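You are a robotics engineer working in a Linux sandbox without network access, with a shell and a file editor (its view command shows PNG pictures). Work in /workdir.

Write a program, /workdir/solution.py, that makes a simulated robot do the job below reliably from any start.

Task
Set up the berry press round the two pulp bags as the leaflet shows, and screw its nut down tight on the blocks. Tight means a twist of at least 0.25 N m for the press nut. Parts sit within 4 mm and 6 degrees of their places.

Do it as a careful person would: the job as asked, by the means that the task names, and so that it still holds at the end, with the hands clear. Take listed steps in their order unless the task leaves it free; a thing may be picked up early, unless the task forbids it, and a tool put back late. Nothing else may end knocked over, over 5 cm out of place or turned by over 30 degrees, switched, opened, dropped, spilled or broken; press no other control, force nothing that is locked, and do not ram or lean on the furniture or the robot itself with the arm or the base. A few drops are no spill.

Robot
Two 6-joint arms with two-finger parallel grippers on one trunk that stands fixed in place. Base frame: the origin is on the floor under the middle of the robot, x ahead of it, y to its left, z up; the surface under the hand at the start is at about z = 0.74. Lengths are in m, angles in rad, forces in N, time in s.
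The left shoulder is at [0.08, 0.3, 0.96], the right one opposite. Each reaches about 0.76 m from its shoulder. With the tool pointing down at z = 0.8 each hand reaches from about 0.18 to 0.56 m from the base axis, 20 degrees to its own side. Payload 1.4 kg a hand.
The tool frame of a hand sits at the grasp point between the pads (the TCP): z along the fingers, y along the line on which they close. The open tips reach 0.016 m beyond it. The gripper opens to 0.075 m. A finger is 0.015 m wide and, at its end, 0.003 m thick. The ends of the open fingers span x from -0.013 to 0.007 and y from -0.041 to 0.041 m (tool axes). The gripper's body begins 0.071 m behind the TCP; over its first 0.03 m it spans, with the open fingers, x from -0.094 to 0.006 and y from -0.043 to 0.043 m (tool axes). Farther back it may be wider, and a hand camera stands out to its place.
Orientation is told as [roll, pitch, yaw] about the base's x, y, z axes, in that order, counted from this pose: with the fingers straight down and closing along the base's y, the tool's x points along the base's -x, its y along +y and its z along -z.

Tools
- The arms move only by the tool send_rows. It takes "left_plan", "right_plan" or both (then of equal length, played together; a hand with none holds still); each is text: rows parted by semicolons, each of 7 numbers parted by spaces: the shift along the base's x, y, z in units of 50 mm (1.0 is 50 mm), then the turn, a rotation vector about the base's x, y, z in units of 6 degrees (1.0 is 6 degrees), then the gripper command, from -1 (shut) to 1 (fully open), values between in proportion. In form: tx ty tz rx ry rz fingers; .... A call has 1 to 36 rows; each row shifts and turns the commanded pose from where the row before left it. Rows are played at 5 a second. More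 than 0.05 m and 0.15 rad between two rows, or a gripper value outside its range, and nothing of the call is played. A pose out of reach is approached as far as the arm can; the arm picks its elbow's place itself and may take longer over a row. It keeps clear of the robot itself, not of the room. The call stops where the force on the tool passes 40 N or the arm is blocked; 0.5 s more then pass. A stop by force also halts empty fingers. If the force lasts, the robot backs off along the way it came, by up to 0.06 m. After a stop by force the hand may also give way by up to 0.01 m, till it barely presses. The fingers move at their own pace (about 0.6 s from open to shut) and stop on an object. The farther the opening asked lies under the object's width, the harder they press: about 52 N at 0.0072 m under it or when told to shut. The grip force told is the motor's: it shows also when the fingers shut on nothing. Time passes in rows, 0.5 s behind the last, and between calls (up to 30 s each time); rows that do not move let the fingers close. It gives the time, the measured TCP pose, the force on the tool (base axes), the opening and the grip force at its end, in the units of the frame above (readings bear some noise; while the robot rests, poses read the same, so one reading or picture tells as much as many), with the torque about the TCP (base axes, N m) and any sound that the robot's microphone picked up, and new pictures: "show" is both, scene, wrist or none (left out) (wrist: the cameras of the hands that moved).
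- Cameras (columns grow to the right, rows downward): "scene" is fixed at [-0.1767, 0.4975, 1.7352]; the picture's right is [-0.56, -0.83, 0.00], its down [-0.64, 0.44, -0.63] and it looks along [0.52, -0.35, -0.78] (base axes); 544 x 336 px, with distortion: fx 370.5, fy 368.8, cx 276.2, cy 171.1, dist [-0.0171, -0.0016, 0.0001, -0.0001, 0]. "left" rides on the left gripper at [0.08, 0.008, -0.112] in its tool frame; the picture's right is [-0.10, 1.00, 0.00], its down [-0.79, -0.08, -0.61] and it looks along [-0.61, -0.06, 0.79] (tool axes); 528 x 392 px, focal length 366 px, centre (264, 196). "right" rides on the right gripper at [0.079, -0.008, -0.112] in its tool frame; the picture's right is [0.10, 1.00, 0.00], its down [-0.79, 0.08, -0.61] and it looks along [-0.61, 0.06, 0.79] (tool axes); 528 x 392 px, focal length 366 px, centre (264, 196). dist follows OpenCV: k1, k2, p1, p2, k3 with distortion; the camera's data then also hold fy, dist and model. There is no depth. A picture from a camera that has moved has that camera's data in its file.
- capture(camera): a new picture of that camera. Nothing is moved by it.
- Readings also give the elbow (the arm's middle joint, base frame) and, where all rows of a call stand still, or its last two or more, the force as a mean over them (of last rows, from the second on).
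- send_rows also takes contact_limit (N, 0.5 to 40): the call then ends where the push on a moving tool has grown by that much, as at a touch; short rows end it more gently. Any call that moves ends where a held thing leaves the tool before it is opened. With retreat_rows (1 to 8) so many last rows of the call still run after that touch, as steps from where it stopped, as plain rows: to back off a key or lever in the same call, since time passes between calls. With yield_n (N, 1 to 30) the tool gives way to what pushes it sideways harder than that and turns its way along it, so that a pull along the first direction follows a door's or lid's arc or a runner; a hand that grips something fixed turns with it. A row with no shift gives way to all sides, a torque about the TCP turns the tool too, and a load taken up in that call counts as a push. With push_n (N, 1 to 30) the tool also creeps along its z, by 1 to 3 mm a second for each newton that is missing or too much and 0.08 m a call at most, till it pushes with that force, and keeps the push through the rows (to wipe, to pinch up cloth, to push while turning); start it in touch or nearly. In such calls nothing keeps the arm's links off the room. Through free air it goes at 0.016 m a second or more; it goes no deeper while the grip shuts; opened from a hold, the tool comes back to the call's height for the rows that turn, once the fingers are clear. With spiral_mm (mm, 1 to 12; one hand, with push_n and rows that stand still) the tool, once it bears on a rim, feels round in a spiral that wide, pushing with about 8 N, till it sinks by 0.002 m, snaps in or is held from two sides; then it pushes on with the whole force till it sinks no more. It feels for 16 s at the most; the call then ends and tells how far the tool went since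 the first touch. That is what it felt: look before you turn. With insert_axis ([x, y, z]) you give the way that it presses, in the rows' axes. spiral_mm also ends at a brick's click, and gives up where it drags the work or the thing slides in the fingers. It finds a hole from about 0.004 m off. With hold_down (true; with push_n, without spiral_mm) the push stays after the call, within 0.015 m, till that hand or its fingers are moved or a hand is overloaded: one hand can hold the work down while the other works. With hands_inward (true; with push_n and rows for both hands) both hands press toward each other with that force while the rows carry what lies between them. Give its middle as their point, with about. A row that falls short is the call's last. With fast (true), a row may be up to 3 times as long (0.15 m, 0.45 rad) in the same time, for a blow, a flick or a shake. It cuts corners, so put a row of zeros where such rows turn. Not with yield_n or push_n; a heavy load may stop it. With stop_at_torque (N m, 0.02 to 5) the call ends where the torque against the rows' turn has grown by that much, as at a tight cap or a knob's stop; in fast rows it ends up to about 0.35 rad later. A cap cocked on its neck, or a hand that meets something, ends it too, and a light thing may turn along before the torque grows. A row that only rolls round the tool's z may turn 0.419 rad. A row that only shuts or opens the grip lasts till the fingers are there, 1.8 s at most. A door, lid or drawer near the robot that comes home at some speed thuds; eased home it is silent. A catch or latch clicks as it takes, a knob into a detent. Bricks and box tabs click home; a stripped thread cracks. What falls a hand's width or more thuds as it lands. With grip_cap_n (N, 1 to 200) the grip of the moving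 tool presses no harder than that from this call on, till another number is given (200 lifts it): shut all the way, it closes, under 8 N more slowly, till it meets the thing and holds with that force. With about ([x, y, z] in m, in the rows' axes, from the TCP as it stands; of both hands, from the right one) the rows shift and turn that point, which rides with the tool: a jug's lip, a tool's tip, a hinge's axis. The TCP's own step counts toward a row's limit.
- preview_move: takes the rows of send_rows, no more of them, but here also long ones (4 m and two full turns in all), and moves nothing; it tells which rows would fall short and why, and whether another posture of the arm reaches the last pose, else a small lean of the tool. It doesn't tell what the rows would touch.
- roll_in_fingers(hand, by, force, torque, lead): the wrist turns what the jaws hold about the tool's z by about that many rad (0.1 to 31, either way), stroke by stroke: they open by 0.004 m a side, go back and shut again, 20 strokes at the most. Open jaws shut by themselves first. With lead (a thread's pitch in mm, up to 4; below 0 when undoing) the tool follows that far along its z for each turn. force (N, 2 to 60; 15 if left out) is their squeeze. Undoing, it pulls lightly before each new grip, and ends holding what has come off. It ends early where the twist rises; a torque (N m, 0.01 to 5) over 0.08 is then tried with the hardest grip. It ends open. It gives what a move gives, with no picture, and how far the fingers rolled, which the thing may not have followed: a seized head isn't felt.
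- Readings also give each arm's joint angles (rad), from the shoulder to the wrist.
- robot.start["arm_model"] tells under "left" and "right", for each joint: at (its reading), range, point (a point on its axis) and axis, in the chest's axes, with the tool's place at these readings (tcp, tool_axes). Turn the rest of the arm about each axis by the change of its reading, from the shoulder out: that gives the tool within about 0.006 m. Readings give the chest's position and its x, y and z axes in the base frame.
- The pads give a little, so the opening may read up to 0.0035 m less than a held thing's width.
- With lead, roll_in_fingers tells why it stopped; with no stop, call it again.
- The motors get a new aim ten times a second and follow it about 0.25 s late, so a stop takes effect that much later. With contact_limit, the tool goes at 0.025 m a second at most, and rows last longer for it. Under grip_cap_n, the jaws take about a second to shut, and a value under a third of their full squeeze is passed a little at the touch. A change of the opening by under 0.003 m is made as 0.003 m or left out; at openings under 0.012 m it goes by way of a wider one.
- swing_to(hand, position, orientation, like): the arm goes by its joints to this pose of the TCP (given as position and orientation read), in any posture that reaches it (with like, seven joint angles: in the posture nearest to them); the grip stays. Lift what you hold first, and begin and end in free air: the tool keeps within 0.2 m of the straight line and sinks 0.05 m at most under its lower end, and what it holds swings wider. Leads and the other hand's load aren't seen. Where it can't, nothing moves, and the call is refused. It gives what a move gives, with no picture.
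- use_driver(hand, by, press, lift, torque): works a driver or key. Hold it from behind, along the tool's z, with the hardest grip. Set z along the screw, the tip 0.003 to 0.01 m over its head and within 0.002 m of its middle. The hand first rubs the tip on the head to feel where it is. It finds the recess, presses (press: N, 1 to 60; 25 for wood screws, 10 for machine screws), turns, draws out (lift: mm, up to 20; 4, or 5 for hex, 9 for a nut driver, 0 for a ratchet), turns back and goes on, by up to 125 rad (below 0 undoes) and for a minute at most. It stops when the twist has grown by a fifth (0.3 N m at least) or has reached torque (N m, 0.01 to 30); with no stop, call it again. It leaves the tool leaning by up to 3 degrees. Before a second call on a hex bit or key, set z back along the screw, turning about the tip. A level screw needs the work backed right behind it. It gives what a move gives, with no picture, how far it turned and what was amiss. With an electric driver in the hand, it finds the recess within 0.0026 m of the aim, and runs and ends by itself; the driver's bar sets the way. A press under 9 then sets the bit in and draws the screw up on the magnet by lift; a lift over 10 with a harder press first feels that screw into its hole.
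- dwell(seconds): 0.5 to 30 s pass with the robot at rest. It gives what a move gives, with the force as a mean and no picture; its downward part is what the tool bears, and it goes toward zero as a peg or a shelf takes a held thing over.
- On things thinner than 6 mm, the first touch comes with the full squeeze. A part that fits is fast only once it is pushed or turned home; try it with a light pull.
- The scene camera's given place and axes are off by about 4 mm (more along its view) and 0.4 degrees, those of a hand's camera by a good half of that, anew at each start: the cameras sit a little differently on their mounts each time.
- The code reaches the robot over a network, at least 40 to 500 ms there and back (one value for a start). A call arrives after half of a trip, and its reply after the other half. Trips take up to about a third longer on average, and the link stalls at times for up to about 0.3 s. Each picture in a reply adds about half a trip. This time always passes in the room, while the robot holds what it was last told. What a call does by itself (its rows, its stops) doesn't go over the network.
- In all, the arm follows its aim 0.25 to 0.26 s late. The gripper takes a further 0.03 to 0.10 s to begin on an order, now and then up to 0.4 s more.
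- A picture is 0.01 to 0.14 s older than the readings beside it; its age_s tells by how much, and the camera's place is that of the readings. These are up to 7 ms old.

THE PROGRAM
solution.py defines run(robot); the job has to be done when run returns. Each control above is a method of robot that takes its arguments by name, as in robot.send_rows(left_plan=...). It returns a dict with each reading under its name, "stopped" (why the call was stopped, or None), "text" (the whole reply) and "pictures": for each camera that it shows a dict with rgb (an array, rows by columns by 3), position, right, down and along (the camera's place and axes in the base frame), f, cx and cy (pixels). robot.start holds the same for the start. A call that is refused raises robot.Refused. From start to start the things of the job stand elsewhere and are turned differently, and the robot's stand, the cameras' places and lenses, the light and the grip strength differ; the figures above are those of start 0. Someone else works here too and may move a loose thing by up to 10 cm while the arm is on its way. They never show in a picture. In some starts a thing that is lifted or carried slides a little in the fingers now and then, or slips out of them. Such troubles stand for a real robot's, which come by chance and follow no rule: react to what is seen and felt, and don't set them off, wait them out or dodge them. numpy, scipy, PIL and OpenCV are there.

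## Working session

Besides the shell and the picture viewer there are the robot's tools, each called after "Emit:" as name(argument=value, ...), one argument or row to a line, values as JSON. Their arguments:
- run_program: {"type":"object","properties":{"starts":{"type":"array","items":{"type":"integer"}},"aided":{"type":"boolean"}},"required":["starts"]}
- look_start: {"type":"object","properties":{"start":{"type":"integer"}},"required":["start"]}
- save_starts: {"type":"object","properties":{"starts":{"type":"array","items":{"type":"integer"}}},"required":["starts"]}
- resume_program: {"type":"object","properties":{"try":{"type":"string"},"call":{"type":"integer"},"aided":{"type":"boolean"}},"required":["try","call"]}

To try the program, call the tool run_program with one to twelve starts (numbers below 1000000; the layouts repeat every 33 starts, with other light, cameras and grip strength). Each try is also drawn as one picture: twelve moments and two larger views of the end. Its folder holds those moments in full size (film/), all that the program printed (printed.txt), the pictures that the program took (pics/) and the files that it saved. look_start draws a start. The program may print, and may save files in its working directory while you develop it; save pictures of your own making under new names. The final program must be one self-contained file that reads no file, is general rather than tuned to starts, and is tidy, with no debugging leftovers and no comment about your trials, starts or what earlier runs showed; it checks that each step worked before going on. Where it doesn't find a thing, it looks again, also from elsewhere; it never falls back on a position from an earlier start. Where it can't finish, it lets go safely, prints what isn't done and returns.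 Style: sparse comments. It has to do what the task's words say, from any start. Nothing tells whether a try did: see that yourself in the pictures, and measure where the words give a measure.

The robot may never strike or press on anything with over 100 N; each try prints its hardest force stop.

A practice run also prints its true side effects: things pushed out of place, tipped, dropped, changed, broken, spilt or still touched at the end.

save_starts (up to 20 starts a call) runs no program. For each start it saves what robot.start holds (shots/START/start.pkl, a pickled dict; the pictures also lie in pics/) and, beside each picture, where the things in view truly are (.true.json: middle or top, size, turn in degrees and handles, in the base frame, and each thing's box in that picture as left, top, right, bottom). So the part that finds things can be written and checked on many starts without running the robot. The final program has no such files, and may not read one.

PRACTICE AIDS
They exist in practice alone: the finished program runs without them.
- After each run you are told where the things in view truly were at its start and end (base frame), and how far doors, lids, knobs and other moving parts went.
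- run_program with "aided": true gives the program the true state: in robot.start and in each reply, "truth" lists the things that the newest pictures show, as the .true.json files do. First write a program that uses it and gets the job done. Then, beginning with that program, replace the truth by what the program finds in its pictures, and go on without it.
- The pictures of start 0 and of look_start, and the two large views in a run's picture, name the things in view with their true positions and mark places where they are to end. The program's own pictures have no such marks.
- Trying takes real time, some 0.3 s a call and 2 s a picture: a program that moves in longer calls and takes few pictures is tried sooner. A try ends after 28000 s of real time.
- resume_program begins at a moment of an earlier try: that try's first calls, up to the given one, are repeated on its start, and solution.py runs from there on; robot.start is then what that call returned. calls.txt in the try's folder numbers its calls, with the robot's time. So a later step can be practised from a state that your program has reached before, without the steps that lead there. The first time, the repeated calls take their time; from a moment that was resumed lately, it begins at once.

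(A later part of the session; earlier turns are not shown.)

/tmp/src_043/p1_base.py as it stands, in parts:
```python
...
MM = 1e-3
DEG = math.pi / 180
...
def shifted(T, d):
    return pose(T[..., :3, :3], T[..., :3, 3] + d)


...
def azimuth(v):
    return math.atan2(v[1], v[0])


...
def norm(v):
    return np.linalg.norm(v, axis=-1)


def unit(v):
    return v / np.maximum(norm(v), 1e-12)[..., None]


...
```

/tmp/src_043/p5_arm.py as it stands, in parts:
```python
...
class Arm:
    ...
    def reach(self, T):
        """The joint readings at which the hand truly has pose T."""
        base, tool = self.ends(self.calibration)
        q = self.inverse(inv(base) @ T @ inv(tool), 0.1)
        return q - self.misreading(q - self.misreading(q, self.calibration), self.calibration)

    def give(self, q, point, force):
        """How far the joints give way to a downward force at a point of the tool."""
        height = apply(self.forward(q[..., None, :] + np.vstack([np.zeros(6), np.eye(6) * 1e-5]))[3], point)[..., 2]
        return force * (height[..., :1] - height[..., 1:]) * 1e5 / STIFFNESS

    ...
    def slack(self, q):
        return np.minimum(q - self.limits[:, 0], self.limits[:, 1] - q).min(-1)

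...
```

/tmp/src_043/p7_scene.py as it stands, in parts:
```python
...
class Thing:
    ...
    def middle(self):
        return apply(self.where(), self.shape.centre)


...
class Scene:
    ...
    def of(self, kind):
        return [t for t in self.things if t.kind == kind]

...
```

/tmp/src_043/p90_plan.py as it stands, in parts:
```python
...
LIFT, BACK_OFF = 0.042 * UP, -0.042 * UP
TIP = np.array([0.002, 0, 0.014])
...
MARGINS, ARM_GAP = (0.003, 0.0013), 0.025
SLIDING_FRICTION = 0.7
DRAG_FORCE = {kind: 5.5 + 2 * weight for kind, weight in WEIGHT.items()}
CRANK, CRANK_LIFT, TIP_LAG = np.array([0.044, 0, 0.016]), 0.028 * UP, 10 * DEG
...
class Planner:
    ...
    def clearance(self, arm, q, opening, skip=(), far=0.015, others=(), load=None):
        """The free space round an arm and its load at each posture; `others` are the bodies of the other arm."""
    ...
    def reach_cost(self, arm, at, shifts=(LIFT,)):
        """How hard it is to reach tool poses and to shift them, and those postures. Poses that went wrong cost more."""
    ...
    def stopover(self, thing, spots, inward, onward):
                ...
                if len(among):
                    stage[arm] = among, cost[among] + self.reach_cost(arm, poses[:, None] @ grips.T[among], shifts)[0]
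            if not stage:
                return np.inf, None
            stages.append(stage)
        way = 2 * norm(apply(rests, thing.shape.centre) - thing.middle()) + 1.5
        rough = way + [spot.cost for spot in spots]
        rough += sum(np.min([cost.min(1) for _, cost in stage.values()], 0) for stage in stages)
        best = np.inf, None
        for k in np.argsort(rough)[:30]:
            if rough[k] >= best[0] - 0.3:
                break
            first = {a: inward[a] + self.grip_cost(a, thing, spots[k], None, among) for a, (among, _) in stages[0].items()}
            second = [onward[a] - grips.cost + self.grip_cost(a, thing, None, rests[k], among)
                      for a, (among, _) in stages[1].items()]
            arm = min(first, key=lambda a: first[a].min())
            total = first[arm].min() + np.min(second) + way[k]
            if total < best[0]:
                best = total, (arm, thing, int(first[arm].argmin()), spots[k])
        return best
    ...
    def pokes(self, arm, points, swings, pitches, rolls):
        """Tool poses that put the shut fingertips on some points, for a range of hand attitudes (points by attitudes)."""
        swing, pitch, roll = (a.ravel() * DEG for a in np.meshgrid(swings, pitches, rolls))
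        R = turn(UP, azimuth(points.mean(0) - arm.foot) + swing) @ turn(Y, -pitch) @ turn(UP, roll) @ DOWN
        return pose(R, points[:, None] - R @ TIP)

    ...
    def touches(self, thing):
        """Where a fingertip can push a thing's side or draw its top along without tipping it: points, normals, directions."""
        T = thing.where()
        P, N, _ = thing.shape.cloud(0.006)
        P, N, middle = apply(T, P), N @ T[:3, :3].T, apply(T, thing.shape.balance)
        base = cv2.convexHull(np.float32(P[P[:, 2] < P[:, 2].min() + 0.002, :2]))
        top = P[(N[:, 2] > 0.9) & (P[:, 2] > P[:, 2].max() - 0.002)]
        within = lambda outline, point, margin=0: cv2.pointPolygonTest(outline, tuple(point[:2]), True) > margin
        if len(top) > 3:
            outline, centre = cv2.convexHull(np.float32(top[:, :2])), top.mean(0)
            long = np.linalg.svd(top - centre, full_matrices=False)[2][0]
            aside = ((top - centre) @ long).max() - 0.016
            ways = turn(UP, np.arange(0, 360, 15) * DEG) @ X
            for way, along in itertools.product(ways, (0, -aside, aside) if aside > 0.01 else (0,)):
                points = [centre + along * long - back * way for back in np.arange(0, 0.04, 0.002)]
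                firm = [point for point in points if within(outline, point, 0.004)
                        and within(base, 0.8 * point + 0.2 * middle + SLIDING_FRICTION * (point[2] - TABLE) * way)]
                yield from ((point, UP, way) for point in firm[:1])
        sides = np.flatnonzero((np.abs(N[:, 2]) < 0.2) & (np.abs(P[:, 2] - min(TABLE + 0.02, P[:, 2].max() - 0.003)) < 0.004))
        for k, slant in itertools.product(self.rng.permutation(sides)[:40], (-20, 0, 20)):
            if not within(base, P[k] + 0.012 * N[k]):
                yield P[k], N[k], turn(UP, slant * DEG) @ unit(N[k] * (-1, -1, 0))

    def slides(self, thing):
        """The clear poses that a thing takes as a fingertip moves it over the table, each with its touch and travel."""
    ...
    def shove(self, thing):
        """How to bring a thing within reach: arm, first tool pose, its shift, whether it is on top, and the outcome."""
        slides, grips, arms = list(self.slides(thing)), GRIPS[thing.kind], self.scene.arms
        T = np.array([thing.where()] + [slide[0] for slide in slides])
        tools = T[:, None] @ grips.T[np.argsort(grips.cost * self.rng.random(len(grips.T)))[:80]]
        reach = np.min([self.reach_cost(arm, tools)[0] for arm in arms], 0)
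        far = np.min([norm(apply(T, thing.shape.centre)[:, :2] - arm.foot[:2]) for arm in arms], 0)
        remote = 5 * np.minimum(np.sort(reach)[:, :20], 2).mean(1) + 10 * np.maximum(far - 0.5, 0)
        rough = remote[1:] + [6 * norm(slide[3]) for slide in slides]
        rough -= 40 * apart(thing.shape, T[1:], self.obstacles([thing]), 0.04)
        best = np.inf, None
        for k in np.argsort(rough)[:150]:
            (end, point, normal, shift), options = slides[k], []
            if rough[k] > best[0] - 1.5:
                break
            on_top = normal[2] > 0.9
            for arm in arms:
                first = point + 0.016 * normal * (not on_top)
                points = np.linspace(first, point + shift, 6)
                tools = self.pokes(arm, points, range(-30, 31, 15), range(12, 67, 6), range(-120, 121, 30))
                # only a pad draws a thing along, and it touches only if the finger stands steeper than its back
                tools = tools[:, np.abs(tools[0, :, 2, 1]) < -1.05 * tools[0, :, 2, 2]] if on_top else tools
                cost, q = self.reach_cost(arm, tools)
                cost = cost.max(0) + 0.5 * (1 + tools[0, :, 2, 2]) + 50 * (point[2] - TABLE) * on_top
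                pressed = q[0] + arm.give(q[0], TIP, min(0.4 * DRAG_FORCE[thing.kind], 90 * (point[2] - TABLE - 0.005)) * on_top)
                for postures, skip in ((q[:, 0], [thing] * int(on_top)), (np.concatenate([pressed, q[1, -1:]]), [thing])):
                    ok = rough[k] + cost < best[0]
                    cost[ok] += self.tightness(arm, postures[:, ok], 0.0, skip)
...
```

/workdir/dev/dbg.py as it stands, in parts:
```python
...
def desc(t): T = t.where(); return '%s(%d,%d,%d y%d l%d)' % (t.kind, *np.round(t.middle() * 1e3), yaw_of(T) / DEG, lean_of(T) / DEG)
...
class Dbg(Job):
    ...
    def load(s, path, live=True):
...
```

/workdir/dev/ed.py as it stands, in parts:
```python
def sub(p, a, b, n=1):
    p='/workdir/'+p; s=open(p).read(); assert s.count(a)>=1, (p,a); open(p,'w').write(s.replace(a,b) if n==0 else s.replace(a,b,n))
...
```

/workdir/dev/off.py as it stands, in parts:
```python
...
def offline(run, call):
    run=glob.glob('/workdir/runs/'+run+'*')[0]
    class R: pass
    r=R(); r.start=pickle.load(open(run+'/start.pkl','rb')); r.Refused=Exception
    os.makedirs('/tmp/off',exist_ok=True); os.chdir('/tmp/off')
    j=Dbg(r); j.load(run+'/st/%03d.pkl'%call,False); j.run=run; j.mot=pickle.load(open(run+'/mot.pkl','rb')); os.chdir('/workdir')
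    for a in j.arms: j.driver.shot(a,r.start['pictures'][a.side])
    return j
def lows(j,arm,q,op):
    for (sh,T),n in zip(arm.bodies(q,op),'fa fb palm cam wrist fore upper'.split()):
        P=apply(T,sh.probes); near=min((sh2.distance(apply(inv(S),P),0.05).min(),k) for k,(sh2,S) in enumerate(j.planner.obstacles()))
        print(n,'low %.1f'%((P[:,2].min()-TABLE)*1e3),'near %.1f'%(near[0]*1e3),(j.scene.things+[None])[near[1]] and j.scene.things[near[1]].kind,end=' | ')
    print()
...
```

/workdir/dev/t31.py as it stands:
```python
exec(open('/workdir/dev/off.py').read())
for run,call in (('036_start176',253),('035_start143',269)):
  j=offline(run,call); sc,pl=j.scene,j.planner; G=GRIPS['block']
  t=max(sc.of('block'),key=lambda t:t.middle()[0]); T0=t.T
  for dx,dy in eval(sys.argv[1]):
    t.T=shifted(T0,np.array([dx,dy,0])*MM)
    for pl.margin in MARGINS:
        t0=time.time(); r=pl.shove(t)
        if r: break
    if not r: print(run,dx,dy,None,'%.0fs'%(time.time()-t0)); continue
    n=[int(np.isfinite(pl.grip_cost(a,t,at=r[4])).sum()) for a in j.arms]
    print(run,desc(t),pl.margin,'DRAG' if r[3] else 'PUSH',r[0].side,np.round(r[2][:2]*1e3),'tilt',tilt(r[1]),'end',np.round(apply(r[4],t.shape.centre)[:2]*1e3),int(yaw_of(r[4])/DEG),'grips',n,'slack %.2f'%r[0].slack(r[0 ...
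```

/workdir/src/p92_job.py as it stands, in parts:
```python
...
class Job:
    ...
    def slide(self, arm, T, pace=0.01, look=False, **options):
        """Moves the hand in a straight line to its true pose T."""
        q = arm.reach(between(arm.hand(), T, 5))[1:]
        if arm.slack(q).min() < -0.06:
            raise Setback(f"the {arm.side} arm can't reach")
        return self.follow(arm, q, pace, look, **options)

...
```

```bash
cd /workdir && export OMP_NUM_THREADS=1 OPENBLAS_NUM_THREADS=1 && cat > dev/t32.py <<'EOF'
exec(open('/workdir/dev/off.py').read())
j=offline('036_start176',253); sc,pl=j.scene,j.planner; arm=j.arms[1]
t=max(sc.of('block'),key=lambda t:t.middle()[0]); print(desc(t),arm.foot,arm.lengths,arm.wrist, norm(t.middle()[:2]-arm.foot[:2]))
h=azimuth(t.middle()-arm.foot); R=np.arange(0.64,0.78,0.001)
pts=np.c_[arm.foot[0]+R*math.cos(h),arm.foot[1]+R*math.sin(h),0*R+0.766]
for roll in (0,30,60,90,180):
  for pitch in (42,48,54,60,66,72,78,84):
    T=pl.pokes(arm,pts,(0,),(pitch,),(roll,))[:,0]; q=arm.reach(T); ok=arm.slack(q)>0.04; ok2=ok&(arm.slack(arm.reach(shifted(T,LIFT)))>0.04)
    if not ok.any(): print(roll,pitch,'none',q[20].round(2)); continue
    k=np.flatnonzero(ok)[-1]; print(roll,pitch,'r %.3f %.3f'%(R[k],R[ok2].max()),'clear %.1f'%(pl.clearance(arm,q[k:k+1],0.0,[t],0.04)[0]*1e3),'pad',abs(T[k,2,1])<-1.05*T[k,2,2],end=' ')
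    if roll==0: lows(j,arm,q[k],0.0)
    else: print()
print(arm.limits)
EOF
timeout 550 python3 dev/t32.py; grep -h "out of reach" -r runs/03[5-7]*/log.txt | sort | uniq -c | sort -rn | head -3 | cut -c1-250; grep -n "def finger\|finger_a\|finger_b" -A3 src/p3_shapes.py | head -40
```

```text
block(754,-75,753 y-60 l0) [ 0.06 -0.3   0.96] (np.float64(0.020000000000000004), np.float64(0.26404365169418487), np.float64(0.25223677368694675), np.float64(0.07400134441267238)) [-0.044 -0.    -0.166] 0.7293346917757678
0 42 r 0.660 0.656 clear 23.8 pad True fa low 20.8 near 48.7 press | fb low 20.8 near 40.5 press | palm low 86.5 near 40.6 press | cam low 56.2 near 50.0 press | wrist low 184.4 near 50.0 press | fore low 211.6 near 50.0 press | upper low 171.7 near 21.7 None | 
0 48 r 0.683 0.680 clear 23.6 pad True fa low 20.6 near 28.3 block | fb low 20.6 near 29.0 block | palm low 79.9 near 39.1 press | cam low 40.7 near 50.0 press | wrist low 174.6 near 50.0 press | fore low 196.9 near 50.0 press | upper low 172.6 near 22.7 None | 
0 54 r 0.703 0.702 clear 23.4 pad True fa low 20.4 near 9.4 block | fb low 20.4 near 10.0 block | palm low 72.7 near 38.8 press | cam low 24.3 near 50.0 press | wrist low 158.7 near 50.0 press | fore low 180.1 near 50.0 press | upper low 173.3 near 23.4 None | 
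0 60 r 0.721 0.721 clear 6.4 pad True fa low 20.2 near 0.8 block | fb low 20.2 near 1.3 block | palm low 65.0 near 39.5 press | cam low 6.4 near 50.0 press | wrist low 141.4 near 50.0 press | fore low 161.3 near 50.0 press | upper low 174.5 near 24.5 None | 
0 66 r 0.736 0.736 clear -11.4 pad True fa low 20.2 near 0.4 block | fb low 20.2 near 0.3 block | palm low 56.9 near 40.8 press | cam low -11.4 near 50.0 press | wrist low 122.8 near 50.0 press | fore low 140.8 near 50.0 press | upper low 175.7 near 25.8 None | 
0 72 r 0.748 0.748 clear -28.7 pad True fa low 20.2 near 0.8 block | fb low 20.2 near 0.8 block | palm low 48.5 near 43.3 press | cam low -28.7 near 50.0 press | wrist low 103.1 near 50.0 press | fore low 118.6 near 50.0 press | upper low 177.4 near 27.5 None | 
0 78 r 0.756 0.756 clear -45.4 pad True fa low 20.2 near 0.4 block | fb low 20.2 near 0.5 block | palm low 39.8 near 37.7 block | cam low -45.4 near 50.0 press | wrist low 82.6 near 38.5 press | fore low 95.3 near 50.0 press | upper low 177.5 near 29.1 None | 
0 84 r 0.760 0.760 clear -61.3 pad True fa low 20.3 near 0.6 block | fb low 20.3 near 0.4 block | palm low 30.9 near 32.1 block | cam low -61.3 near 50.0 press | wrist low 61.4 near 26.2 press | fore low 70.9 near 50.0 press | upper low 164.8 near 28.6 None | 
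30 42 r 0.664 0.661 clear 24.3 pad True 
30 48 r 0.686 0.684 clear 24.0 pad True 
30 54 r 0.706 0.706 clear 23.9 pad True 
30 60 r 0.724 0.724 clear 14.1 pad True 
30 66 r 0.738 0.738 clear -3.1 pad False 
30 72 r 0.748 0.748 clear -19.9 pad False 
30 78 r 0.755 0.755 clear -36.3 pad False 
30 84 r 0.758 0.758 clear -52.0 pad False 
60 42 r 0.677 0.674 clear 3.0 pad True 
60 48 r 0.697 0.696 clear 12.4 pad True 
60 54 r 0.715 0.715 clear 20.1 pad False 
60 60 r 0.730 0.730 clear 17.2 pad False 
60 66 r 0.742 0.742 clear 13.9 pad False 
60 72 r 0.750 0.750 clear 11.6 pad False 
60 78 r 0.754 0.754 clear -3.3 pad False 
60 84 r 0.754 0.754 clear -18.4 pad False 
90 42 r 0.695 0.694 clear 1.5 pad True 
90 48 r 0.713 0.713 clear 0.7 pad False 
90 54 r 0.728 0.728 clear 0.2 pad False 
90 60 r 0.740 0.740 clear 0.9 pad False 
90 66 r 0.748 0.748 clear 2.4 pad False 
90 72 r 0.752 0.752 clear 1.2 pad False 
90 78 r 0.753 0.753 clear 0.4 pad False 
90 84 r 0.748 0.748 clear -8.9 pad False 
180 42 none [ 0.32  1.11  1.37 -0.06  1.58  3.09]
180 48 none [ 0.32  1.13  1.45 -0.27  1.58  3.09]
180 54 none [ 0.32  1.16  1.51 -0.46  1.58  3.09]
180 60 none [ 0.32  1.22  1.53 -0.64  1.58  3.09]
180 66 none [ 0.32  1.28  1.53 -0.81  1.58  3.09]
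180 72 none [ 0.32  1.36  1.49 -0.96  1.58  3.09]
180 78 none [ 0.32  1.45  1.43 -1.09  1.58  3.09]
180 84 none [ 0.32  1.55  1.33 -1.2   1.58  3.09]
[[-2.583  3.019]
 [-1.536  2.059]
 [ 0.51   3.054]
 [-1.536  1.536]
 [ 0.25   2.892]
 [-2.059  2.059]]
      1 c277 1680s   TEXT ['left hand out of reach, approached as far as the arm can: row 2 (row 2: the arm would meet the other arm; short by 0.004 m and 0.0 rad)']
      1 c269 1652s   TEXT ['left hand out of reach, approached as far as the arm can: row 3 (row 3: the arm would meet the other arm; short by 0.004 m and 0.0 rad)']
76:def finger_solids(sign):
77-    rings = [(16, 7.5, -3, 0.2, 2), (6, 7.5, -12, 0, 4), (-12, 7.5, -25, 0.5, 7), (-40, 8, -52, 2.5, 18),
78-             (-53, 8.5, -74, 3.6, 23), (-62, 8.5, -92, 3.8, 23)]
79-    yield np.array([[(a, c, z), (a, d, z), (b, d, z), (b, c, z)] for z, a, b, c, d in rings]) * (1, sign, 1), DARK
--
103:    finger_a=finger_solids(1), finger_b=finger_solids(-1), palm=palm_solids(),
104-    left_camera=camera_solids(1), right_camera=camera_solids(-1), wrist=wrist_solids(),
105-    link=[(lathe([(42, -35), (42, 50), (34, 90), (34, 250)], 10), UNSEEN)],
106-    shelf=[(box(-80, 160, -430, 430, 830, 890), UNSEEN)]).items()}
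```

```bash
cd /workdir && sed -n '238,256p' runs/043_start242/calls.txt | tr '\n' ';'; echo; python3 - <<'EOF'
import json,glob,numpy as np
fs=sorted(glob.glob('/workdir/runs/043_start242/pics/*.json'))
for f in fs:
    n=int(f.split('/')[-1][:3])
    if 280<=n<=300:
        d=json.load(open(f)); print(f.split('/')[-1],{k:(np.round(v,3).tolist() if isinstance(v,(list,float)) else v) for k,v in d.items() if k in('position','along','clock','time')})
print(list(d))
EOF
```

```text
238 768.9 s send_rows;239 769.3 s capture;240 796.9 s send_rows;241 805.4 s send_rows;242 807.4 s send_rows;243 810.1 s send_rows;244 811.6 s send_rows;245 813.2 s send_rows;246 816.2 s send_rows;247 819.7 s send_rows;248 827.7 s send_rows;249 835.6 s send_rows;250 838.4 s send_rows;251 840.0 s send_rows;252 842.8 s send_rows;253 847.9 s send_rows;254 849.4 s send_rows;255 854.0 s send_rows;256 857.1 s send_rows;
280_right.json {'position': [0.55, -0.018, 1.076], 'along': [0.075, 0.086, -0.994]}
281_left.json {'position': [0.384, 0.029, 1.056], 'along': [0.845, 0.17, -0.507]}
285_right.json {'position': [0.644, -0.153, 0.824], 'along': [0.586, 0.81, -0.013]}
298_left.json {'position': [0.217, 0.4, 1.114], 'along': [0.665, -0.41, -0.624]}
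298_right.json {'position': [0.216, -0.399, 1.114], 'along': [0.66, 0.409, -0.63]}
299_left.json {'position': [0.37, 0.383, 1.227], 'along': [0.193, -0.104, -0.976]}
299_right.json {'position': [0.372, -0.381, 1.229], 'along': [0.189, 0.104, -0.976]}
300_left.json {'position': [0.341, 0.388, 1.229], 'along': [0.153, -0.548, -0.823]}
300_right.json {'position': [0.343, -0.388, 1.228], 'along': [0.15, 0.541, -0.828]}
['position', 'right', 'down', 'along', 'f', 'cx', 'cy', 'age_s']
```

```bash
cd /workdir && export OMP_NUM_THREADS=1 OPENBLAS_NUM_THREADS=1 && cat > /tmp/e4.py <<'EOF'
exec(open('/workdir/dev/ed.py').read())
sub('src/p90_plan.py','''            for way, along in itertools.product(ways, (0, -aside, aside) if aside > 0.01 else (0,)):
                points = [centre + along * long - back * way for back in np.arange(0, 0.04, 0.002)]
''','''            foot = min((arm.foot for arm in self.scene.arms), key=lambda foot: norm(foot - centre))
            starts = [centre + along * long for along in ((0, -aside, aside) if aside > 0.01 else (0,))]
            starts += [start + 0.008 * unit((foot - start) * (1, 1, 0)) for start in starts if norm(foot - start) > 0.7]
            for way, start in itertools.product(ways, starts):
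                points = [start - back * way for back in np.arange(0, 0.04, 0.002)]
''')
sub('src/p90_plan.py','''        rough = remote[1:] + [6 * norm(slide[3]) for slide in slides]
''','''        # a pushed thing may turn aside, and then a far one would be lost
        rough = remote[1:] + [6 * norm(shift) + 8 * (normal[2] < 0.9 and far[0] > 0.66) for _, _, normal, shift in slides]
''')
sub('src/p90_plan.py','''        best = np.inf, None
        for k in np.argsort(rough)[:150]:
            (end, point, normal, shift), options = slides[k], []
''','''        best, touches = (np.inf, None), {tuple(point): normal[2] > 0.9 for _, point, normal, _ in slides}
        pokes = {(point, arm): self.attitudes(arm, thing, np.array(point), on_top) for point, on_top in touches.items() for arm in arms}
        for k in [k for k in np.argsort(rough) if any(len(pokes[tuple(slides[k][1]), arm]) for arm in arms)][:150]:
            (end, point, normal, shift), options = slides[k], []
''') if 0 else None
sub('src/p90_plan.py','np.argsort(rough)[:150]:','np.argsort(rough)[:int(os.environ.get("NS",150))]:')
sub('src/p90_plan.py','''self.pokes(arm, points, range(-30, 31, 15), range(12, 67, 6), range(-120, 121, 30))''','''self.pokes(arm, points, range(-30, 31, 15), (*range(12, 61, 6), 63, 66), range(-120, 121, 30))''')
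EOF
python3 /tmp/e4.py; sed -i "s/for run,call in .*/for run,call in (('036_start176',253),):/" dev/t31.py; (NS=150 timeout 550 python3 dev/t31.py "[(0,0),(3,0),(6,0),(10,3),(15,5),(-7,31)]" > /tmp/a.txt & NS=2000 timeout 550 python3 dev/t31.py "[(0,0),(6,0),(10,3),(15,5),(-7,31)]" > /tmp/b.txt; wait); cat /tmp/a.txt /tmp/b.txt
```

```text
036_start176 block(754,-75,753 y-60 l0) 0.003 DRAG right [-100. -173.] tilt 60 end [ 654. -248.] -60 grips [0, 0] slack 0.05 12s
036_start176 3 0 None 10s
036_start176 6 0 None 9s
036_start176 10 3 None 8s
036_start176 15 5 None 9s
036_start176 -7 31 None 9s
036_start176 block(754,-75,753 y-60 l0) 0.003 DRAG right [-100. -173.] tilt 60 end [ 654. -248.] -60 grips [0, 0] slack 0.05 66s
036_start176 block(760,-75,753 y-60 l0) 0.003 DRAG right [   0. -140.] tilt 60 end [ 760. -215.] -60 grips [0, 0] slack 0.12 55s
036_start176 block(764,-72,753 y-60 l0) 0.0013 PUSH right [-21.  93.] tilt 66 end [739.   2.] -47 grips [0, 0] slack 0.04 83s
036_start176 15 5 None 78s
036_start176 block(747,-44,753 y-60 l0) 0.003 PUSH right [-15.  53.] tilt 66 end [736.  -6.] -55 grips [0, 0] slack 0.14 84s
```

```bash
cd /workdir && export OMP_NUM_THREADS=1 OPENBLAS_NUM_THREADS=1 && cat > dev/t33.py <<'EOF'
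exec(open('/workdir/dev/off.py').read())
j=offline('036_start176',253); sc,pl=j.scene,j.planner; arm=j.arms[1]
t=max(sc.of('block'),key=lambda t:t.middle()[0]); t.T=shifted(t.T,np.array([10,3,0])*MM)
h=azimuth(t.middle()-arm.foot)
for r in (0.72,0.725,0.73,0.735,0.74):
    p=np.array([[arm.foot[0]+r*math.cos(h),arm.foot[1]+r*math.sin(h),0.766]]); out=[]
    for sw in range(-30,31,10):
      for pitch in range(54,70,2):
        for roll in range(-50,51,10):
            T=pl.pokes(arm,p,(sw,),(pitch,),(roll,))[:,0]; c,q=pl.reach_cost(arm,T)
            if np.isfinite(c[0]) and abs(T[0,2,1])<-1.05*T[0,2,2]:
                qq=q[0]+arm.give(q[0],TIP,1.85); cl=pl.clearance(arm,qq,0.0,[t])[0]
                if cl>0.003: out.append((sw,pitch,roll,round(cl*1e3)))
    print(r,len(out),out[:14])
seen={}
for p,n,w in pl.touches(t):
    if n[2]>0.9: seen.setdefault(int(round(azimuth(w)/DEG)),[]).append(round(norm(p[:2]-arm.foot[:2])*1e3))
print(seen)
EOF
timeout 550 python3 dev/t33.py
```

```text
0.72 20 [(-10, 60, -20, 4), (-10, 60, -10, 4), (-10, 62, 30, 4), (0, 58, 40, 15), (0, 60, -30, 10), (0, 60, -20, 6), (0, 60, -10, 4), (0, 60, 20, 5), (0, 60, 30, 10), (0, 62, -30, 4), (0, 62, 30, 4), (10, 58, 30, 15), (10, 58, 40, 15), (10, 60, 20, 5)]
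0.725 4 [(0, 62, -30, 4), (0, 62, 30, 4), (10, 60, 30, 9), (10, 62, 30, 3)]
0.73 1 [(10, 62, 30, 3)]
0.735 0 []
0.74 0 []
{0: [736, 730, 744, 732, 725, 740], 15: [734, 727, 742, 732, 725, 740], 30: [734, 725, 742, 732, 725, 740], 45: [734, 728, 742, 732, 725, 740], 60: [737, 730, 745, 732, 725, 740], 75: [740, 733, 748, 732, 725, 740], 90: [740, 733, 748, 732, 725, 740], 105: [740, 733, 748, 732, 725, 740], 120: [740, 733, 748, 732, 725, 740], 135: [740, 733, 748, 732, 725, 740], 150: [740, 733, 748, 737, 729, 745], 165: [741, 733, 749, 742, 735, 750], 180: [745, 737, 753, 745, 738, 753], -165: [746, 739, 756, 748, 739, 756], -150: [747, 741, 755, 747, 739, 755], -135: [745, 739, 755, 746, 738, 754], -120: [744, 736, 752, 742, 736, 750], -105: [740, 733, 749, 738, 732, 746], -90: [740, 733, 748, 734, 727, 742], -75: [740, 733, 748, 732, 725, 740], -60: [740, 733, 748, 732, 725, 740], -45: [740, 733, 748, 732, 725, 740], -30: [740, 733, 748, 732, 725, 740], -15: [740, 733, 748, 732, 725, 740]}
```

```bash
cd /workdir && export OMP_NUM_THREADS=1 OPENBLAS_NUM_THREADS=1 && cat > /tmp/e5.py <<'EOF'
exec(open('/workdir/dev/ed.py').read())
sub('src/p90_plan.py','np.argsort(rough)[:int(os.environ.get("NS",150))]:','np.argsort(rough)[:150]:')
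sub('src/p90_plan.py','range(-30, 31, 15), (*range(12, 61, 6), 63, 66), range(-120, 121, 30))','(-30, -15, 0, 8, -8, 15, 30), (*range(12, 67, 6), 62), range(-120, 121, 30))')
sub('src/p90_plan.py','''            starts += [start + 0.008 * unit((foot - start) * (1, 1, 0)) for start in starts if norm(foot - start) > 0.7]
''','''            inward = 0.008 * unit((foot - centre) * (1, 1, 0))
            starts += [start + inward for start in starts if norm((centre - foot)[:2]) > DRAG_REACH - 0.03]
''')
sub('src/p90_plan.py','''                firm = [point for point in points if within(outline, point, 0.004)
''','''                firm = [point for point in points if within(outline, point, 0.004) and norm((point - foot)[:2]) < DRAG_REACH
''')
sub('src/p90_plan.py','SLIDING_FRICTION = 0.7\n','SLIDING_FRICTION, DRAG_REACH = 0.7, 0.73\n')
sub('src/p90_plan.py','''        # a pushed thing may turn aside, and then a far one would be lost
        rough = remote[1:] + [6 * norm(shift) + 8 * (normal[2] < 0.9 and far[0] > 0.66) for _, _, normal, shift in slides]
''','''        # a thing that is pushed may turn aside, which would take a far one out of reach
        risk = 8 * (far[0] > DRAG_REACH - 0.06)
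        rough = remote[1:] + [6 * norm(shift) + risk * (normal[2] < 0.9) for _, _, normal, shift in slides]
''')
EOF
python3 /tmp/e5.py; (timeout 550 python3 dev/t31.py "[(0,0),(3,0),(6,0),(10,3),(15,5),(-7,31)]" > /tmp/a.txt &  timeout 550 python3 dev/t31.py "[(-4,0),(-8,0),(6,-140),(10,-70),(-8,31)]" > /tmp/b.txt; wait); cat /tmp/a.txt /tmp/b.txt; sed -n '/    def touches/,/    def slides/p;/    def shove/,$p' src/p90_plan.py
```

```text
036_start176 block(754,-75,753 y-60 l0) 0.003 DRAG right [-100. -173.] tilt 60 end [ 654. -248.] -60 grips [0, 0] slack 0.05 21s
036_start176 block(757,-75,753 y-60 l0) 0.003 DRAG right [-16. -58.] tilt 60 end [ 741. -133.] -60 grips [0, 0] slack 0.05 18s
036_start176 block(760,-75,753 y-60 l0) 0.003 DRAG right [   0. -140.] tilt 60 end [ 760. -215.] -60 grips [0, 0] slack 0.12 15s
036_start176 block(764,-72,753 y-60 l0) 0.0013 DRAG right [   0. -140.] tilt 62 end [ 764. -212.] -60 grips [0, 0] slack 0.13 12s
036_start176 15 5 None 12s
036_start176 block(747,-44,753 y-60 l0) 0.0013 DRAG right [   0. -120.] tilt 62 end [ 747. -164.] -60 grips [0, 0] slack 0.11 14s
036_start176 block(750,-75,753 y-60 l0) 0.003 DRAG right [-141. -141.] tilt 60 end [ 609. -216.] -59 grips [0, 114] slack 0.08 5s
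036_start176 block(746,-75,753 y-60 l0) 0.003 DRAG right [-173. -100.] tilt 48 end [ 573. -175.] -60 grips [0, 134] slack 0.04 8s
036_start176 block(760,-215,753 y-60 l0) 0.003 DRAG right [-200.    0.] tilt 54 end [ 560. -215.] -60 grips [0, 320] slack 0.30 13s
036_start176 block(764,-145,753 y-60 l0) 0.003 DRAG right [-193.  -52.] tilt 48 end [ 571. -197.] -59 grips [0, 239] slack 0.11 12s
036_start176 block(746,-44,753 y-60 l0) 0.003 DRAG right [   0. -140.] tilt 48 end [ 746. -184.] -60 grips [0, 0] slack 0.05 16s
    def touches(self, thing):
        """Where a fingertip can push a thing's side or draw its top along without tipping it: points, normals, directions."""
        T = thing.where()
        P, N, _ = thing.shape.cloud(0.006)
        P, N, middle = apply(T, P), N @ T[:3, :3].T, apply(T, thing.shape.balance)
        base = cv2.convexHull(np.float32(P[P[:, 2] < P[:, 2].min() + 0.002, :2]))
        top = P[(N[:, 2] > 0.9) & (P[:, 2] > P[:, 2].max() - 0.002)]
        within = lambda outline, point, margin=0: cv2.pointPolygonTest(outline, tuple(point[:2]), True) > margin
        if len(top) > 3:
            outline, centre = cv2.convexHull(np.float32(top[:, :2])), top.mean(0)
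            long = np.linalg.svd(top - centre, full_matrices=False)[2][0]
            aside = ((top - centre) @ long).max() - 0.016
            ways = turn(UP, np.arange(0, 360, 15) * DEG) @ X
            foot = min((arm.foot for arm in self.scene.arms), key=lambda foot: norm(foot - centre))
            starts = [centre + along * long for along in ((0, -aside, aside) if aside > 0.01 else (0,))]
            inward = 0.008 * unit((foot - centre) * (1, 1, 0))
            starts += [start + inward for start in starts if norm((centre - foot)[:2]) > DRAG_REACH - 0.03]
            for way, start in itertools.product(ways, starts):
                points = [start - back * way for back in np.arange(0, 0.04, 0.002)]
                firm = [point for point in points if within(outline, point, 0.004) and norm((point - foot)[:2]) < DRAG_REACH
                        and within(base, 0.8 * point + 0.2 * middle + SLIDING_FRICTION * (point[2] - TABLE) * way)]
                yield from ((point, UP, way) for point in firm[:1])
        sides = np.flatnonzero((np.abs(N[:, 2]) < 0.2) & (np.abs(P[:, 2] - min(TABLE + 0.02, P[:, 2].max() - 0.003)) < 0.004))
        for k, slant in itertools.product(self.rng.permutation(sides)[:40], (-20, 0, 20)):
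            if not within(base, P[k] + 0.012 * N[k]):
                yield P[k], N[k], turn(UP, slant * DEG) @ unit(N[k] * (-1, -1, 0))

    def slides(self, thing):
    def shove(self, thing):
        """How to bring a thing within reach: arm, first tool pose, its shift, whether it is on top, and the outcome."""
        slides, grips, arms = list(self.slides(thing)), GRIPS[thing.kind], self.scene.arms
        T = np.array([thing.where()] + [slide[0] for slide in slides])
        tools = T[:, None] @ grips.T[np.argsort(grips.cost * self.rng.random(len(grips.T)))[:80]]
        reach = np.min([self.reach_cost(arm, tools)[0] for arm in arms], 0)
        far = np.min([norm(apply(T, thing.shape.centre)[:, :2] - arm.foot[:2]) for arm in arms], 0)
        remote = 5 * np.minimum(np.sort(reach)[:, :20], 2).mean(1) + 10 * np.maximum(far - 0.5, 0)
        # a thing that is pushed may turn aside, which would take a far one out of reach
        risk = 8 * (far[0] > DRAG_REACH - 0.06)
        rough = remote[1:] + [6 * norm(shift) + risk * (normal[2] < 0.9) for _, _, normal, shift in slides]
        rough -= 40 * apart(thing.shape, T[1:], self.obstacles([thing]), 0.04)
        best = np.inf, None
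        for k in np.argsort(rough)[:150]:
            (end, point, normal, shift), options = slides[k], []
            if rough[k] > best[0] - 1.5:
                break
            on_top = normal[2] > 0.9
            for arm in arms:
                first = point + 0.016 * normal * (not on_top)
                points = np.linspace(first, point + shift, 6)
                tools = self.pokes(arm, points, (-30, -15, 0, 8, -8, 15, 30), (*range(12, 67, 6), 62), range(-120, 121, 30))
                # only a pad draws a thing along, and it touches only if the finger stands steeper than its back
                tools = tools[:, np.abs(tools[0, :, 2, 1]) < -1.05 * tools[0, :, 2, 2]] if on_top else tools
                cost, q = self.reach_cost(arm, tools)
                cost = cost.max(0) + 0.5 * (1 + tools[0, :, 2, 2]) + 50 * (point[2] - TABLE) * on_top
                pressed = q[0] + arm.give(q[0], TIP, min(0.4 * DRAG_FORCE[thing.kind], 90 * (point[2] - TABLE - 0.005)) * on_top)
                for postures, skip in ((q[:, 0], [thing] * int(on_top)), (np.concatenate([pressed, q[1, -1:]]), [thing])):
                    ok = rough[k] + cost < best[0]
                    cost[ok] += self.tightness(arm, postures[:, ok], 0.0, skip)
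                options.append((rough[k] + cost.min(), (arm, tools[0, cost.argmin()], point + shift - first, on_top, end)))
            cost, plan = cheaper(*options)
            if cost < best[0]:
                grip = min(self.grip_cost(arm, thing, at=end).min() for arm in arms)
                cost += 0.5 * min(grip, 12 if remote[k + 1] < remote[0] - 0.3 else np.inf)
                best = cheaper(best, (cost, plan))
        return best[1]
```

```bash
cd /workdir; cat runs/043_start238/printed.txt; ls runs/043_start238 runs/043_start238/film; grep -v "send_rows$\|capture$" runs/043_start238/calls.txt | head; grep -v "send_rows$\|capture$" runs/043_start236/calls.txt | head; for r in runs/*start{7,40,73,106,139,205}; do [ -f $r/log.txt ] && { echo $r; grep -E "TEXT|RECOVER" $r/log.txt | cut -c1-200 | head -6; }; done
```

```text
Setback: the left arm was stopped.
The press is set up and its nut is tight.
runs/043_start238:
calls.txt
film
film.png
pics
printed.txt
solution.py

runs/043_start238/film:
00_0s.png
01_60s.png
02_93s.png
03_157s.png
04_224s.png
05_328s.png
06_418s.png
07_606s.png
08_844s.png
09_1107s.png
10_1228s.png
11_1363s.png
runs/036_start139
c0 0s RECOVER 
c237 1526s   TEXT ['stopped in row 5 (right hand): the held thing left the tool; the commanded pose is now the measured one']
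c237 1526s RECOVER the right arm was stopped
c238 1529s RECOVER the right arm was stopped
runs/033_start205
c0 0s RECOVER 
c74 360s TEXT DROP half(453,3,867 y90 l0)
c76 363s RECOVER the half slipped
c87 422s TEXT TUMBLED half [0.356 0.522 0.862] 2 0.45
c201 915s   TEXT ['right hand out of reach, approached as far as the arm can: row 20 (row 20: the arm would meet the other arm; short by 0.009 m and 0.017 rad)']
c201 915s RECOVER the right arm was stopped
```

View /workdir/runs/043_start238/film.png

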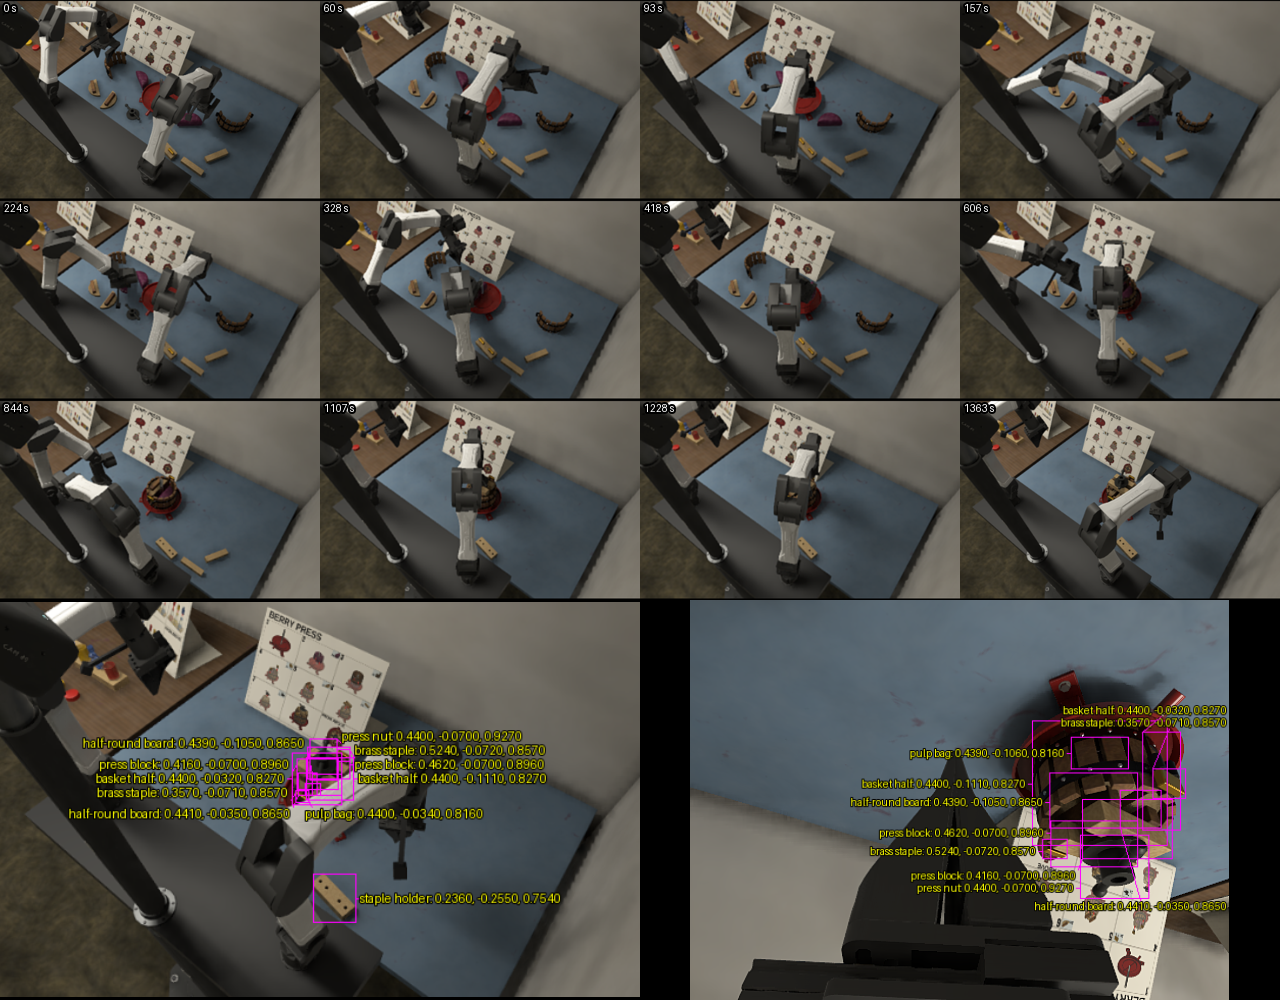

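```bash
cd /workdir && python3 - <<'EOF'
import json,glob,numpy as np
fs=sorted(glob.glob('/workdir/runs/043_start238/pics/*.json')); rows=[]
for f in fs:
    d=json.load(open(f)); rows.append((f.split('/')[-1][:-5],np.round(d['position'],3),np.round(d['along'],2)))
for i,r in enumerate(rows):
    if r[0].endswith('left') and np.abs(r[1]-(0.217,0.4,1.114)).max()<0.02:
        print('tour at',r[0]); 
        for x in rows[max(i-4,0):i]: print('    ',*x)
EOF
```

```text
tour at 001_left
     000_left [0.32  0.309 0.997] [ 0.62 -0.06 -0.79]
     000_right [ 0.318 -0.309  0.997] [ 0.6   0.06 -0.79]
     000_scene [-0.145 -0.53   1.802] [ 0.46  0.35 -0.82]
tour at 014_left
     007_left [0.326 0.252 1.134] [ 0.4  -0.72 -0.57]
     007_right [ 0.328 -0.252  1.132] [ 0.4   0.72 -0.56]
     008_left [0.224 0.1   1.09 ] [ 0.54  0.59 -0.59]
     008_right [ 0.225 -0.099  1.088] [ 0.55 -0.59 -0.59]
tour at 087_left
     074_left [0.249 0.047 0.835] [ 0.82  0.56 -0.06]
     076_left [0.248 0.045 0.838] [ 0.82  0.57 -0.03]
     078_left [0.249 0.043 0.797] [ 0.82  0.57 -0.03]
     082_left [0.248 0.044 0.839] [ 0.82  0.57 -0.03]
```

```bash
cd /workdir && sed -n '1,20p;60,80p' runs/043_start238/calls.txt | awk '{printf "%s:%s:%s ", $1,$2,substr($4,1,1)}'; printf "exec(open('/workdir/dev/dbg.py').read())\ndef run(robot): go(robot,limit=330)\n" > solution.py
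```

```text
1:2.8:s 2:7.0:s 3:9.8:s 4:13.1:s 5:17.1:s 6:22.3:s 7:48.3:s 8:54.0:s 9:55.6:s 10:60.2:s 11:62.7:s 12:65.9:s 13:69.5:s 14:74.7:s 15:87.4:s 16:92.6:s 17:96.4:s 18:101.9:s 19:115.0:s 20:121.7:s 60:244.6:s 61:250.4:s 62:254.3:s 63:255.7:s 64:260.0:s 65:262.8:s 66:266.0:s 67:270.0:s 68:275.2:s 69:290.1:s 70:295.1:s 71:297.0:s 72:300.1:s 73:302.8:s 74:305.4:s 75:310.6:s 76:319.3:s 77:319.5:c 78:322.4:s 79:322.6:c 80:324.5:s 
```

Emit:
run_program(
  starts=[238],
)

```text
start 238: the program ran to its end; ended at 304 s after 82 calls; force stops 0; side effects: none; picture: runs/044_start238/film.png
truly, at the start (base frame, m): pulp bag middle [0.424, -0.256, 0.771], turned 39.0 degrees; basket half middle [0.534, -0.445, 0.787], turned -146.0 degrees; brass staple middle [0.228, -0.287, 0.766], turned -102.0 degrees; half-round board middle [0.277, 0.151, 0.758], turned -78.0 degrees; press block middle [0.236, -0.399, 0.753], turned -91.0 degrees; pulp bag middle [0.486, 0.093, 0.771], turned -32.0 degrees; basket half middle [0.465, 0.304, 0.787], turned 98.0 degrees; half-round board middle [0.28, 0.289, 0.758], turned 146.0 degrees; press block middle [0.346, -0.46, 0.753], turned -31.0 degrees; press nut middle [0.288, 0.002, 0.758], turned 77.0 degrees; staple holder middle [0.235, -0.255, 0.754], turned -102.0 degrees; leaflet middle [0.7, 0.162, 0.873], turned -90.0 degrees
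truly, at the end (base frame, m): pulp bag middle [0.379, 0.101, 0.771], turned 54.0 degrees; basket half middle [0.534, -0.445, 0.787], turned -146.0 degrees; brass staple middle [0.228, -0.287, 0.766], turned -102.0 degrees; half-round board middle [0.277, 0.151, 0.758], turned -78.0 degrees; press block middle [0.236, -0.399, 0.753], turned -91.0 degrees; pulp bag middle [0.486, 0.093, 0.771], turned -32.0 degrees; basket half middle [0.465, 0.304, 0.787], turned 98.0 degrees; brass staple middle [0.242, -0.222, 0.766], turned -102.0 degrees; half-round board middle [0.28, 0.289, 0.758], turned 146.0 degrees; press block middle [0.346, -0.46, 0.753], turned -31.0 degrees; press nut middle [0.288, 0.002, 0.758], turned 77.0 degrees; staple holder middle [0.235, -0.255, 0.754], turned -102.0 degrees; leaflet middle [0.7, 0.162, 0.873], turned -90.0 degrees
Setback: the bag doesn't go down.
CRASH Traceback (most recent call last):
  File "<string>", line 121, in go
  File "/workdir/src/p92_job.py", line 456, in work
    self.install(kinds[0])
    ~~~~~~~~~~~~^^^^^^^^^^
  File "<string>", line 74, in install
  File "<string>", line 70, in guard
RuntimeError: dev time limit
```

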